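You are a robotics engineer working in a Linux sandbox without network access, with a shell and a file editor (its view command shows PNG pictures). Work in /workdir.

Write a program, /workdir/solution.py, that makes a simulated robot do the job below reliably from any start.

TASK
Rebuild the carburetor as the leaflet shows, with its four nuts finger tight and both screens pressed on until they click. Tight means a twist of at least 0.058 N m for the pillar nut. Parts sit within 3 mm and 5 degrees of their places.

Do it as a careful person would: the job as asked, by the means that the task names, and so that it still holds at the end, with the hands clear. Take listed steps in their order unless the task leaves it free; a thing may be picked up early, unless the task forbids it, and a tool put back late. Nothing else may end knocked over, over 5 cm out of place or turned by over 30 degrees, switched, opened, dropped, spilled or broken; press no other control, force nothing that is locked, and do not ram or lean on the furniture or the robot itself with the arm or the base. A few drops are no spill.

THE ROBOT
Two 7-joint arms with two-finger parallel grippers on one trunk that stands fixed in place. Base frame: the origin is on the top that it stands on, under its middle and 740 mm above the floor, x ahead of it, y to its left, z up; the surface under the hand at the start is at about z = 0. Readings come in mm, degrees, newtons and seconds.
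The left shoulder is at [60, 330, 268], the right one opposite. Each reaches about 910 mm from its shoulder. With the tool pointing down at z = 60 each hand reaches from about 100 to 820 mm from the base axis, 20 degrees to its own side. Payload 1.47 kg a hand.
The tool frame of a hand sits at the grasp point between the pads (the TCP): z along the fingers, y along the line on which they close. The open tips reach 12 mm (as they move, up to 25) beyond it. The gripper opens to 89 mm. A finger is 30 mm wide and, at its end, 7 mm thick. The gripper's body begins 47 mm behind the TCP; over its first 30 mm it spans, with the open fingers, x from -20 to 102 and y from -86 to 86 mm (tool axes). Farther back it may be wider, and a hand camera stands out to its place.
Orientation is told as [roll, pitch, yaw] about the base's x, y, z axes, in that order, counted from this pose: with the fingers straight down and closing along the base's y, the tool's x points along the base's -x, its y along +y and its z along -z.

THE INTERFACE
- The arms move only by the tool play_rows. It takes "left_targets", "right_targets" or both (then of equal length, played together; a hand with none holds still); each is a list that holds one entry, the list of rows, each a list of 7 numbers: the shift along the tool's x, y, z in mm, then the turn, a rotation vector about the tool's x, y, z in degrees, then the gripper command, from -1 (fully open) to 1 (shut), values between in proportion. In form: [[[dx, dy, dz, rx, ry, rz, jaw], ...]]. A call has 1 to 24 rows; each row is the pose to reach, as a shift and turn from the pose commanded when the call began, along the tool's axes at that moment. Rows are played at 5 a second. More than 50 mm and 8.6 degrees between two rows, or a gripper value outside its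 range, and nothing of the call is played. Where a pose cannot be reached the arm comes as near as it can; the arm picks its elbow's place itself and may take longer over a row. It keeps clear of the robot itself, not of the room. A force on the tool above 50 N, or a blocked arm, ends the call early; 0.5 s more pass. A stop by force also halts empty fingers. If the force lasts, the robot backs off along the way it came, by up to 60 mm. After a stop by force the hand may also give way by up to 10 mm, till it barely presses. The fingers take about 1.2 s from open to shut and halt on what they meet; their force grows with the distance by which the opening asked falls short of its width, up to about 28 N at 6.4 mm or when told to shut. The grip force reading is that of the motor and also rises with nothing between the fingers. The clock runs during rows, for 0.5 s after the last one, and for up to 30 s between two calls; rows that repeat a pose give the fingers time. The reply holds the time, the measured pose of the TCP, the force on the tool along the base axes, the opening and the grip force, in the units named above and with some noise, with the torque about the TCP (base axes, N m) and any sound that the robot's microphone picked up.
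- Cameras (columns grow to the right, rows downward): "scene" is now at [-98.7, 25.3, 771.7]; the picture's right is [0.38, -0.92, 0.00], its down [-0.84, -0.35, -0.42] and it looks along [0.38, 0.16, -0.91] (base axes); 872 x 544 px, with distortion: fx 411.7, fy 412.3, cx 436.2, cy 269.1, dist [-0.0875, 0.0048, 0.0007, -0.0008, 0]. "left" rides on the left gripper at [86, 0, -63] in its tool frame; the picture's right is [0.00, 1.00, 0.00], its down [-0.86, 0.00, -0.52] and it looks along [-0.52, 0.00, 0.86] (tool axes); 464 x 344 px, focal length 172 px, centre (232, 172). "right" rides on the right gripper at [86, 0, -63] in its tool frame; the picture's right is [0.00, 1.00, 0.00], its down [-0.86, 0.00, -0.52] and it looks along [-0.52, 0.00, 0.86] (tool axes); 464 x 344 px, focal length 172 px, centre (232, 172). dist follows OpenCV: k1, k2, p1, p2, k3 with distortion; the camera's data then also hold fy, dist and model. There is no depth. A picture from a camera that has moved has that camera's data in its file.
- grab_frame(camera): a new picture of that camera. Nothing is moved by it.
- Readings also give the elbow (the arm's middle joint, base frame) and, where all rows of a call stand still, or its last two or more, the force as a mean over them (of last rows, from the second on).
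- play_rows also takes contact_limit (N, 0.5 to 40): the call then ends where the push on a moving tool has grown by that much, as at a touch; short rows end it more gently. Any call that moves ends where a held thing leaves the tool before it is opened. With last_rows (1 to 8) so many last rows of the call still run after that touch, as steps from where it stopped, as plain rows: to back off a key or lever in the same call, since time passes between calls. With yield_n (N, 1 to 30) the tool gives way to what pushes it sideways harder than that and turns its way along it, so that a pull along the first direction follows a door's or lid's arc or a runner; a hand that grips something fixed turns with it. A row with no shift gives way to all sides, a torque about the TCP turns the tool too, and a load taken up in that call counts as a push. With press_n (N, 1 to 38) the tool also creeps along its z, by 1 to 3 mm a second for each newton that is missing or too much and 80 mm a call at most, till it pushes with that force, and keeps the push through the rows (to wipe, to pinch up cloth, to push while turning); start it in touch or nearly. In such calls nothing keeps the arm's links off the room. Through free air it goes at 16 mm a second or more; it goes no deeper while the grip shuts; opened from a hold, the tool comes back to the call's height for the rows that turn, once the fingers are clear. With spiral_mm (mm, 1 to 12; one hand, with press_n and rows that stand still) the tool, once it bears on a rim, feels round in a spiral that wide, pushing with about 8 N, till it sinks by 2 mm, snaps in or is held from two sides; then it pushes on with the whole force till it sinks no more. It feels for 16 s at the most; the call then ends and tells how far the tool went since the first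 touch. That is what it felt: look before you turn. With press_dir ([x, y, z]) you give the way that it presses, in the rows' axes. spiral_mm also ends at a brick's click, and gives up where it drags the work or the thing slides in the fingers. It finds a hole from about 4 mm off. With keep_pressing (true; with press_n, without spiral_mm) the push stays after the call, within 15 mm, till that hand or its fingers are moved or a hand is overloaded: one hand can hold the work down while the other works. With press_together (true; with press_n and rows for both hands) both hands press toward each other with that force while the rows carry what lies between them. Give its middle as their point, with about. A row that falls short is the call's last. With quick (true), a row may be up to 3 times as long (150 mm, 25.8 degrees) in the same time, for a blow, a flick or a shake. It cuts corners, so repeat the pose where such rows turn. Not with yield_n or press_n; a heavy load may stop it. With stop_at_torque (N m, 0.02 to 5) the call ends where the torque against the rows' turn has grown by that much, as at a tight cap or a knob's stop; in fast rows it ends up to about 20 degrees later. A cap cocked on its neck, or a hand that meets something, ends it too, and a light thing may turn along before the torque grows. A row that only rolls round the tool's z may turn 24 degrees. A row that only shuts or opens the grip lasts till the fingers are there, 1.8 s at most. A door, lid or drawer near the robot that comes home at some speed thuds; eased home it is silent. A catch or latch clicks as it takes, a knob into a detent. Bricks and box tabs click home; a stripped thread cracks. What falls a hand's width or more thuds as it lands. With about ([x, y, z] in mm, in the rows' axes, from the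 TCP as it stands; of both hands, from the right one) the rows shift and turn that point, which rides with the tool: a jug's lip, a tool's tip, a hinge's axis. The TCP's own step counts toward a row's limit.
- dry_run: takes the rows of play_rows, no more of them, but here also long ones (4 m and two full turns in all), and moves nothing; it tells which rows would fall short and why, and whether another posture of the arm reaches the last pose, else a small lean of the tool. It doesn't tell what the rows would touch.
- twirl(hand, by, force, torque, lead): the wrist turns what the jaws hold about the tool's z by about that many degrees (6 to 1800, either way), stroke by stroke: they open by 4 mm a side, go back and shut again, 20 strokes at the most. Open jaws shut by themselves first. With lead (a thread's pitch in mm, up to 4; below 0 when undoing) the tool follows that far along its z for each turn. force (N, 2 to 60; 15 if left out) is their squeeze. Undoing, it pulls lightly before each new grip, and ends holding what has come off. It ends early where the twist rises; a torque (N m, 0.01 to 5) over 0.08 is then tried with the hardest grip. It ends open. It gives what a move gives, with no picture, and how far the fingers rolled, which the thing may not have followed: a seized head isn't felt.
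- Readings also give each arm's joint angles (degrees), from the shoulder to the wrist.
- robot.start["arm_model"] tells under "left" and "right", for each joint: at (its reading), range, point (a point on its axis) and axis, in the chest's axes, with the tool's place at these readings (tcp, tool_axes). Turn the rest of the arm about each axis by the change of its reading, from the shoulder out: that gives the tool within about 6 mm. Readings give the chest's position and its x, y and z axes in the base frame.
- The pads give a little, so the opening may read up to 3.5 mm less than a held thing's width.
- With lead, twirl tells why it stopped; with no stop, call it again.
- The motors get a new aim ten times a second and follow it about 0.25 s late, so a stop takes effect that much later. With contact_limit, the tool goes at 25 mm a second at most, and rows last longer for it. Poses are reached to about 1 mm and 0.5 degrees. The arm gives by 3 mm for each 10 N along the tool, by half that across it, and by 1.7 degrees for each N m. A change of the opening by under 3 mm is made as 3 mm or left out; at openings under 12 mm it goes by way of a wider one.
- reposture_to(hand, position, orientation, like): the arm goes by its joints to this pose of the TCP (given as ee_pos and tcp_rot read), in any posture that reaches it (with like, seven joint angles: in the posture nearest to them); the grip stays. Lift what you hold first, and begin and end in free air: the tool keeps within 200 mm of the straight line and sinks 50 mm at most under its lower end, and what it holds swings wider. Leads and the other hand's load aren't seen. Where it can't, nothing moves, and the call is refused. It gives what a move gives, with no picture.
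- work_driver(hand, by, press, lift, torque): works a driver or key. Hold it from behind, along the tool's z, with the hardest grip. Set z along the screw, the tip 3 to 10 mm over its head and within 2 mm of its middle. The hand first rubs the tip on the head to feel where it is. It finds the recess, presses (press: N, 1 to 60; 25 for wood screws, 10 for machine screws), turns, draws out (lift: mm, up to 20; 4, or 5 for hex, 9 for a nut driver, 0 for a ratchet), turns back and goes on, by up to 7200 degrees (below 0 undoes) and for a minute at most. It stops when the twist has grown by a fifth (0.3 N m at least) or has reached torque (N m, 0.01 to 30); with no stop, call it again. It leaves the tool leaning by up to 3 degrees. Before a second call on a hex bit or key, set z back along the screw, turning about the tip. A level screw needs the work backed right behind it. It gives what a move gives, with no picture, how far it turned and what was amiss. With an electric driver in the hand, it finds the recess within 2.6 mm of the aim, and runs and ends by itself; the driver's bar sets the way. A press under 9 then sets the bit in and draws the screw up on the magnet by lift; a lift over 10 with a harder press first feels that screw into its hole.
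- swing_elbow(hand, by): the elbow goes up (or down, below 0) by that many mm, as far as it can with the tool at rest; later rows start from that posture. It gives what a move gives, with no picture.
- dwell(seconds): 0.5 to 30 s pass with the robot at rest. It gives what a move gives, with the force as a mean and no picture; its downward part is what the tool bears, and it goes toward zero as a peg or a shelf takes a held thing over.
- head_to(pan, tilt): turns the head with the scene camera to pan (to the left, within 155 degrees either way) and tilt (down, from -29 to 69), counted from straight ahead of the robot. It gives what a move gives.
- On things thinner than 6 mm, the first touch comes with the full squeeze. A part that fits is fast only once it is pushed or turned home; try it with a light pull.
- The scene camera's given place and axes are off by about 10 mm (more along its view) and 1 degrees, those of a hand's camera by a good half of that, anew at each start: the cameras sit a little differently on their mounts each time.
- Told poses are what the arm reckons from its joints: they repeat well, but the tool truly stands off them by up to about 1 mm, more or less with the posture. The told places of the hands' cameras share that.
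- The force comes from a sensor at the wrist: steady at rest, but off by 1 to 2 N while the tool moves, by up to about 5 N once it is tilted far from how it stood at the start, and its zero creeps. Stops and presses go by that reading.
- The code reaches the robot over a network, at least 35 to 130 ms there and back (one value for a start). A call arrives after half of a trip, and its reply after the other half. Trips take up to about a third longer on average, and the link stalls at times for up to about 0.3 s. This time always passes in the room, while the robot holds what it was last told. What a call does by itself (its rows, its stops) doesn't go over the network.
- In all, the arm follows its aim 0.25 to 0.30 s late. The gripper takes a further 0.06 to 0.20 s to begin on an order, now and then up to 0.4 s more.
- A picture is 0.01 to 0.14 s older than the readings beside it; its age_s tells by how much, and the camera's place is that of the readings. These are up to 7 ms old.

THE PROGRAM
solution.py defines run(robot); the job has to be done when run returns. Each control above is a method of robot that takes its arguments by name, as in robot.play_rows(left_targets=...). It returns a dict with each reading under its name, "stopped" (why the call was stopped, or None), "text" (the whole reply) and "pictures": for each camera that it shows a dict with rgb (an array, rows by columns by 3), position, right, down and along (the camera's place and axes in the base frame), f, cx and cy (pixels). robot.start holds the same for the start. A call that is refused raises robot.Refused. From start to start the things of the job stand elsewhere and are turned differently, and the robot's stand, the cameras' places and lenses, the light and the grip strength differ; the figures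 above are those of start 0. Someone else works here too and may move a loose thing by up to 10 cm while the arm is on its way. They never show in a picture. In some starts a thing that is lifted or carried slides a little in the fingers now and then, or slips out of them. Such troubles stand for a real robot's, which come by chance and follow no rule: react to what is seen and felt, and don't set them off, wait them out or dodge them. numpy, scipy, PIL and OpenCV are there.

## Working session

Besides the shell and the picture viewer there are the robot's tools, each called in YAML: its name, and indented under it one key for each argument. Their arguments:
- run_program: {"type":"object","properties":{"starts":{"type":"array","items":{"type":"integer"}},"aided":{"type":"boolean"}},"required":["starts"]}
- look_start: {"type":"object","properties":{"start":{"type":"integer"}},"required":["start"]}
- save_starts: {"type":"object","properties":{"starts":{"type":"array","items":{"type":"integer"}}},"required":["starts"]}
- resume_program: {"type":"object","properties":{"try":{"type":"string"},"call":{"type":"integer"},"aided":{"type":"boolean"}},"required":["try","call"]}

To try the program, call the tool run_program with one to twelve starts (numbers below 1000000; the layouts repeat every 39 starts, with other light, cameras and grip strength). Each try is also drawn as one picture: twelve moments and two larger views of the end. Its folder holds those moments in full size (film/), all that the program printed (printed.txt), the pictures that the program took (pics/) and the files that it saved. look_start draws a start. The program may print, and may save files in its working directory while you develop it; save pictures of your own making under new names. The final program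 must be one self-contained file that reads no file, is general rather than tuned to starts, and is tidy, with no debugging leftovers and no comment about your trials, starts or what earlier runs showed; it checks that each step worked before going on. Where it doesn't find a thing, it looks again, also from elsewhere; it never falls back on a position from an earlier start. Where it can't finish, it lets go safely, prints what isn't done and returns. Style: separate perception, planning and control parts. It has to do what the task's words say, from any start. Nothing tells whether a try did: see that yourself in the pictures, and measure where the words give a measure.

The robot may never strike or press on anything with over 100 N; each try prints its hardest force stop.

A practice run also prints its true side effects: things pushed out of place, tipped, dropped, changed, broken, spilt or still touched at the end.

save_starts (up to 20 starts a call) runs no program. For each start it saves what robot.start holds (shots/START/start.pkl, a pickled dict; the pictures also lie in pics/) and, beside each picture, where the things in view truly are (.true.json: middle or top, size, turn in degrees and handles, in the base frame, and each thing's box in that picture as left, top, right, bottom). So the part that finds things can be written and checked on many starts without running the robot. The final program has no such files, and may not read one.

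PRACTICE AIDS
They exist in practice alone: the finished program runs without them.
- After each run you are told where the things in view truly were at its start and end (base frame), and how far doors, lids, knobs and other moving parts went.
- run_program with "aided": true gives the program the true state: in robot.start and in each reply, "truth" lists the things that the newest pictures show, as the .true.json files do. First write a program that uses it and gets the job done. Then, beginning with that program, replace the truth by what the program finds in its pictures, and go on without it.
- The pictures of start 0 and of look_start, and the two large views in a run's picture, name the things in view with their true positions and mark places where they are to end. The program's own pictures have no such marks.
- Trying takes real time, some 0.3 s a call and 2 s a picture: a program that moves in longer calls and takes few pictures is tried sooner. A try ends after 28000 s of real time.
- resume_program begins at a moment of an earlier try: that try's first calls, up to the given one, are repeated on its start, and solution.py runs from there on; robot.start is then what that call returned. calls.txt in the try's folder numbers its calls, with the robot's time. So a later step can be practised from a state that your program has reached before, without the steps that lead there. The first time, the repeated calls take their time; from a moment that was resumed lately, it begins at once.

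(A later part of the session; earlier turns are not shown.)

run_program:
  starts: [68,70,71,77]

```text
start 68: the program ran to its end; ended at 1667 s after 548 calls; force stops 0; side effects: none; picture: runs/042_start68/film.png
truly, at the start (base frame, mm): choke tube middle [174.0, -264.0, 13.0], turned -174.0 degrees; choke tube middle [237.0, -230.0, 13.0], turned 123.0 degrees; booster venturi middle [27.0, -226.0, 12.0], turned -68.0 degrees; booster venturi middle [16.0, -152.0, 12.0], turned -81.0 degrees; emulsion tube middle [408.0, -118.0, 28.0], turned -79.0 degrees; emulsion tube middle [417.0, -164.0, 28.0], turned -70.0 degrees; idle jet middle [397.0, -295.0, 14.0], turned -36.0 degrees; idle jet middle [469.0, -371.0, 14.0], turned 46.0 degrees; fuel float middle [351.0, -314.0, 17.0], turned 96.0 degrees; pump spring middle [242.0, -175.0, 10.0], turned 41.0 degrees; carburetor cover middle [131.0, 152.0, 17.0], turned 1.0 degrees; air trumpet middle [295.0, 295.0, 18.0], turned -1.0 degrees; air trumpet middle [560.0, 315.0, 18.0], turned -4.0 degrees; pillar nut middle [442.0, 9.0, 25.0], turned 130.0 degrees; pillar nut middle [379.0, 61.0, 25.0], turned -150.0 degrees; pillar nut middle [411.0, 335.0, 25.0], turned -92.0 degrees
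truly, at the end (base frame, mm): booster venturi middle [255.0, -70.0, 105.0], turned -90.0 degrees; booster venturi middle [255.0, 21.0, 105.0], turned -90.0 degrees; pump plunger middle [327.0, -69.0, 112.0], turned -14.0 degrees; carburetor cover middle [275.0, -25.0, 135.0], turned -90.0 degrees; air trumpet middle [255.0, -70.0, 142.0], turned -90.0 degrees; air trumpet middle [256.0, 19.0, 142.0], turned -90.0 degrees; pillar nut middle [297.0, -70.0, 153.0], turned 80.0 degrees; pillar nut middle [213.0, 20.0, 153.0], turned -158.0 degrees; pillar nut middle [297.0, 20.0, 153.0], turned -164.0 degrees; pillar nut middle [213.0, -70.0, 153.0], turned 22.0 degrees; gauze screen middle [256.0, 19.0, 165.0], turned -33.0 degrees; gauze screen middle [255.0, -70.0, 165.0], turned 34.0 degrees; cylinder head middle [270.0, -745.0, 59.0], turned -90.0 degrees; yellow tray middle [295.0, 593.0, 18.0], turned -90.0 degrees; intake bucket middle [260.0, -573.0, 11.0], turned 90.0 degrees; exhaust bucket middle [200.0, -573.0, 11.0], turned 90.0 degrees
The carburetor is rebuilt.

start 70: the program ran to its end; ended at 1668 s after 599 calls; force stops 0; side effects: none; picture: runs/042_start70/film.png
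truly, at the start (base frame, mm): choke tube middle [111.0, -29.0, 13.0], turned -42.0 degrees; choke tube middle [215.0, 72.0, 13.0], turned -34.0 degrees; booster venturi middle [380.0, 332.0, 12.0], turned -10.0 degrees; booster venturi middle [280.0, 23.0, 12.0], turned 90.0 degrees; emulsion tube middle [449.0, 109.0, 28.0], turned -90.0 degrees; emulsion tube middle [449.0, 63.0, 28.0], turned -81.0 degrees; idle jet middle [552.0, -105.0, 14.0], turned 38.0 degrees; idle jet middle [519.0, 224.0, 14.0], turned -76.0 degrees; fuel float middle [345.0, -37.0, 17.0], turned -23.0 degrees; pump spring middle [441.0, 168.0, 10.0], turned 166.0 degrees; pump plunger middle [439.0, 234.0, 18.0], turned 30.0 degrees; carburetor cover middle [191.0, 447.0, 17.0], turned 96.0 degrees; air trumpet middle [318.0, 529.0, 18.0], turned 177.0 degrees; air trumpet middle [435.0, 571.0, 18.0], turned -80.0 degrees; pillar nut middle [173.0, 335.0, 25.0], turned -43.0 degrees; pillar nut middle [353.0, 618.0, 25.0], turned -28.0 degrees
truly, at the end (base frame, mm): booster venturi middle [305.0, 180.0, 105.0], turned -91.0 degrees; pump plunger middle [377.0, 180.0, 112.0], turned 30.0 degrees; carburetor cover middle [325.0, 225.0, 135.0], turned -90.0 degrees; air trumpet middle [305.0, 270.0, 142.0], turned 91.0 degrees; air trumpet middle [305.0, 180.0, 142.0], turned -91.0 degrees; pillar nut middle [263.0, 180.0, 153.0], turned -69.0 degrees; pillar nut middle [347.0, 180.0, 153.0], turned -72.0 degrees; pillar nut middle [347.0, 270.0, 153.0], turned 125.0 degrees; pillar nut middle [263.0, 270.0, 153.0], turned -114.0 degrees; gauze screen middle [305.0, 270.0, 165.0], turned 90.0 degrees; gauze screen middle [305.0, 180.0, 165.0], turned 128.0 degrees; camshaft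 rest middle [365.0, -717.0, 17.0], turned 0.0 degrees; bearing bridge middle [330.0, -820.0, 10.0], turned -88.0 degrees; yellow tray middle [345.0, 843.0, 18.0], turned -90.0 degrees; bearing bridge middle [330.0, -875.0, 10.0], turned -92.0 degrees; cylinder head middle [320.0, -495.0, 59.0], turned -90.0 degrees
Setback: the pump spring isn't where it was.
Setback: the pillar nut slipped out of the fingers.
The carburetor is rebuilt.

start 71: the program ran to its end; ended at 1674 s after 643 calls; force stops 0; side effects: none; picture: runs/042_start71/film.png
truly, at the start (base frame, mm): choke tube middle [174.0, 9.0, 13.0], turned -57.0 degrees; choke tube middle [275.0, -369.0, 13.0], turned -111.0 degrees; booster venturi middle [534.0, -348.0, 12.0], turned 107.0 degrees; booster venturi middle [157.0, -68.0, 12.0], turned 96.0 degrees; emulsion tube middle [485.0, -144.0, 28.0], turned -87.0 degrees; emulsion tube middle [488.0, -190.0, 28.0], turned -78.0 degrees; idle jet middle [223.0, -94.0, 14.0], turned 139.0 degrees; idle jet middle [249.0, -258.0, 14.0], turned -121.0 degrees; fuel float middle [303.0, -266.0, 17.0], turned 3.0 degrees; pump spring middle [232.0, -150.0, 10.0], turned 87.0 degrees; pump plunger middle [484.0, 44.0, 18.0], turned -96.0 degrees; carburetor cover middle [199.0, 196.0, 17.0], turned -174.0 degrees; air trumpet middle [260.0, 368.0, 18.0], turned -176.0 degrees; air trumpet middle [498.0, 333.0, 18.0], turned -152.0 degrees; pillar nut middle [574.0, 260.0, 25.0], turned -175.0 degrees; pillar nut middle [310.0, 231.0, 25.0], turned 143.0 degrees
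truly, at the end (base frame, mm): booster venturi middle [305.0, 20.0, 105.0], turned 92.0 degrees; pump plunger middle [377.0, -70.0, 112.0], turned -66.0 degrees; carburetor cover middle [325.0, -25.0, 135.0], turned -90.0 degrees; air trumpet middle [306.0, -70.0, 142.0], turned 89.0 degrees; air trumpet middle [305.0, 19.0, 142.0], turned -91.0 degrees; pillar nut middle [347.0, 20.0, 153.0], turned 141.0 degrees; pillar nut middle [347.0, -70.0, 153.0], turned 81.0 degrees; pillar nut middle [263.0, 20.0, 153.0], turned 172.0 degrees; pillar nut middle [263.0, -70.0, 153.0], turned -99.0 degrees; gauze screen middle [305.0, 19.0, 165.0], turned -147.0 degrees; gauze screen middle [306.0, -70.0, 165.0], turned 166.0 degrees; cylinder head middle [320.0, -745.0, 59.0], turned -90.0 degrees; blue towel middle [103.0, 691.0, 20.0], its own corners [[116.0, 804.0, 1.0], [106.0, 690.0, 1.0], [66.0, 588.0, 1.0], [214.0, 719.0, 1.0]], 31% lying open; exhaust bucket middle [250.0, -573.0, 11.0], turned 90.0 degrees; intake bucket middle [310.0, -573.0, 11.0], turned 90.0 degrees; yellow tray middle [345.0, 593.0, 18.0], turned -90.0 degrees
Setback: the float isn't where it was.
The carburetor is rebuilt.

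start 77: the program ran to its end; ended at 1555 s after 539 calls; force stops 0; side effects: none; picture: runs/042_start77/film.png
truly, at the start (base frame, mm): choke tube middle [442.0, -169.0, 13.0], turned -128.0 degrees; choke tube middle [283.0, -80.0, 13.0], turned 13.0 degrees; booster venturi middle [281.0, -253.0, 12.0], turned 101.0 degrees; booster venturi middle [179.0, 81.0, 12.0], turned -28.0 degrees; emulsion tube middle [362.0, -39.0, 28.0], turned -92.0 degrees; emulsion tube middle [361.0, -85.0, 28.0], turned -83.0 degrees; idle jet middle [501.0, 142.0, 14.0], turned 2.0 degrees; idle jet middle [495.0, 80.0, 14.0], turned 25.0 degrees; fuel float middle [146.0, -202.0, 17.0], turned 88.0 degrees; pump spring middle [528.0, -114.0, 10.0], turned -56.0 degrees; pump plunger middle [452.0, 144.0, 18.0], turned 137.0 degrees; carburetor cover middle [241.0, 304.0, 17.0], turned 86.0 degrees; air trumpet middle [376.0, 349.0, 18.0], turned 179.0 degrees; air trumpet middle [460.0, 473.0, 18.0], turned 86.0 degrees; pillar nut middle [413.0, 41.0, 25.0], turned -152.0 degrees; pillar nut middle [373.0, 500.0, 25.0], turned 28.0 degrees
truly, at the end (base frame, mm): booster venturi middle [305.0, 80.0, 105.0], turned 89.0 degrees; pump plunger middle [377.0, 80.0, 112.0], turned 151.0 degrees; carburetor cover middle [325.0, 125.0, 135.0], turned -90.0 degrees; air trumpet middle [305.0, 170.0, 142.0], turned 90.0 degrees; air trumpet middle [305.0, 79.0, 142.0], turned 89.0 degrees; pillar nut middle [263.0, 80.0, 153.0], turned -158.0 degrees; pillar nut middle [347.0, 170.0, 153.0], turned -39.0 degrees; pillar nut middle [347.0, 80.0, 153.0], turned -54.0 degrees; pillar nut middle [263.0, 170.0, 153.0], turned -84.0 degrees; gauze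 screen middle [305.0, 79.0, 165.0], turned 58.0 degrees; gauze screen middle [305.0, 170.0, 165.0], turned 139.0 degrees; cylinder head middle [320.0, -595.0, 59.0], turned -90.0 degrees; yellow tray middle [345.0, 743.0, 18.0], turned -90.0 degrees; camshaft rest middle [365.0, -817.0, 17.0], turned 0.0 degrees; blue towel middle [103.0, 841.0, 20.0], its own corners [[116.0, 954.0, 1.0], [106.0, 840.0, 1.0], [66.0, 738.0, 1.0], [214.0, 869.0, 1.0]], 31% lying open; bearing bridge middle [330.0, -920.0, 10.0], turned -88.0 degrees
The carburetor is rebuilt.
```

```bash
cd /workdir; cmp solution.py runs/042_start68/solution.py && echo same; ls runs/042_start68/film; python3 - <<'E'
import cv2,numpy as np,glob
ims=[]
for r in ('041_start33','041_start34','041_start35','041_start36','041_start37','041_start38','042_start68','042_start70','042_start71','042_start77'):
    im=cv2.imread(f'runs/{r}/film.png')[600:1000,0:640]; im=cv2.resize(im,(560,350)); cv2.putText(im,r,(4,18),0,.6,(0,0,255),2); ims.append(im)
ims+= [ims[0]*0]*2
cv2.imwrite('/tmp/m.png',np.vstack([np.hstack(ims[i:i+3]) for i in range(0,12,3)]))
E
cat runs/042_start*/printed.txt
```

```text
same
00_0s.png
01_38s.png
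02_74s.png
03_149s.png
04_218s.png
05_319s.png
06_499s.png
07_690s.png
08_944s.png
09_1155s.png
10_1407s.png
11_1667s.png
The carburetor is rebuilt.
Setback: the pump spring isn't where it was.
Setback: the pillar nut slipped out of the fingers.
The carburetor is rebuilt.
Setback: the float isn't where it was.
The carburetor is rebuilt.
The carburetor is rebuilt.
```

View /tmp/m.png

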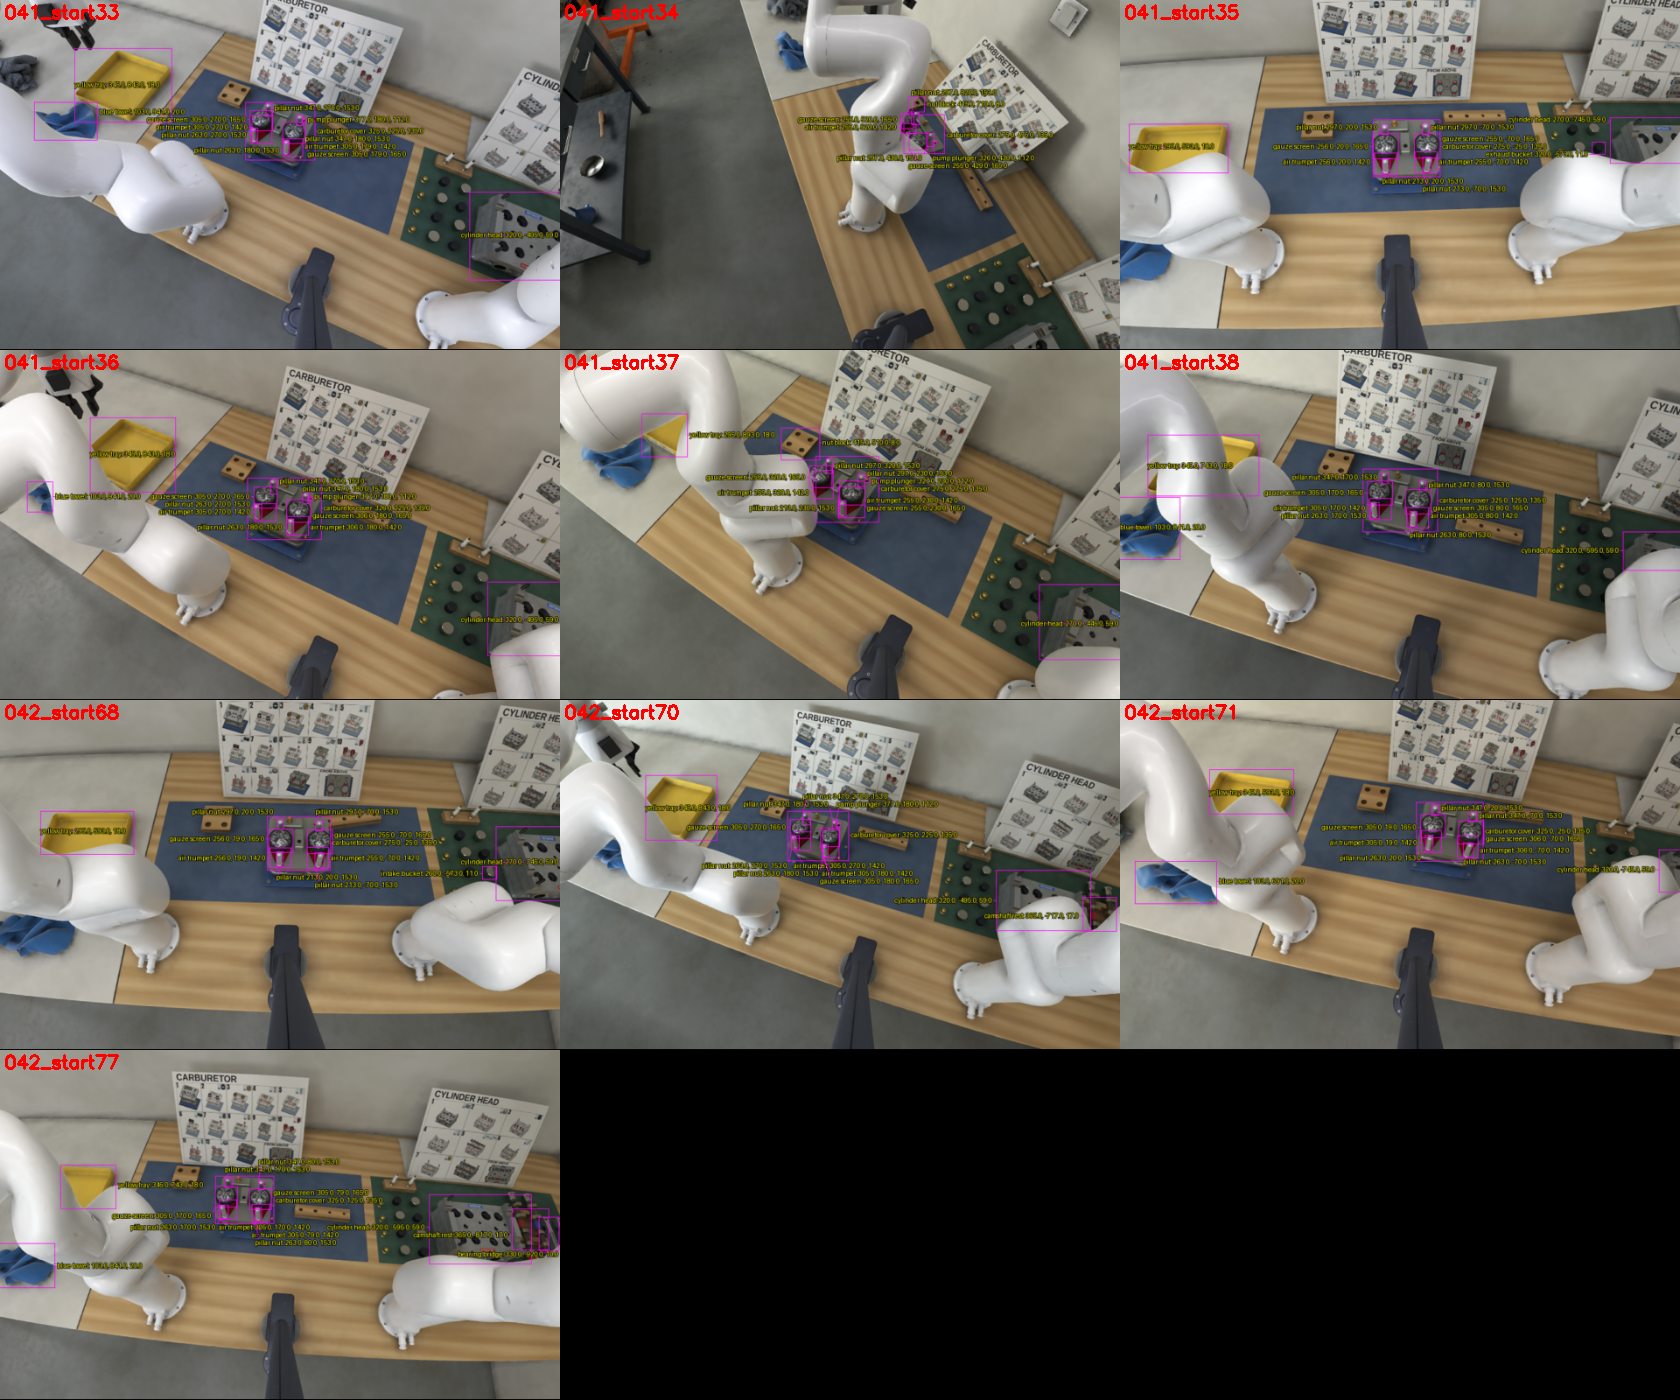

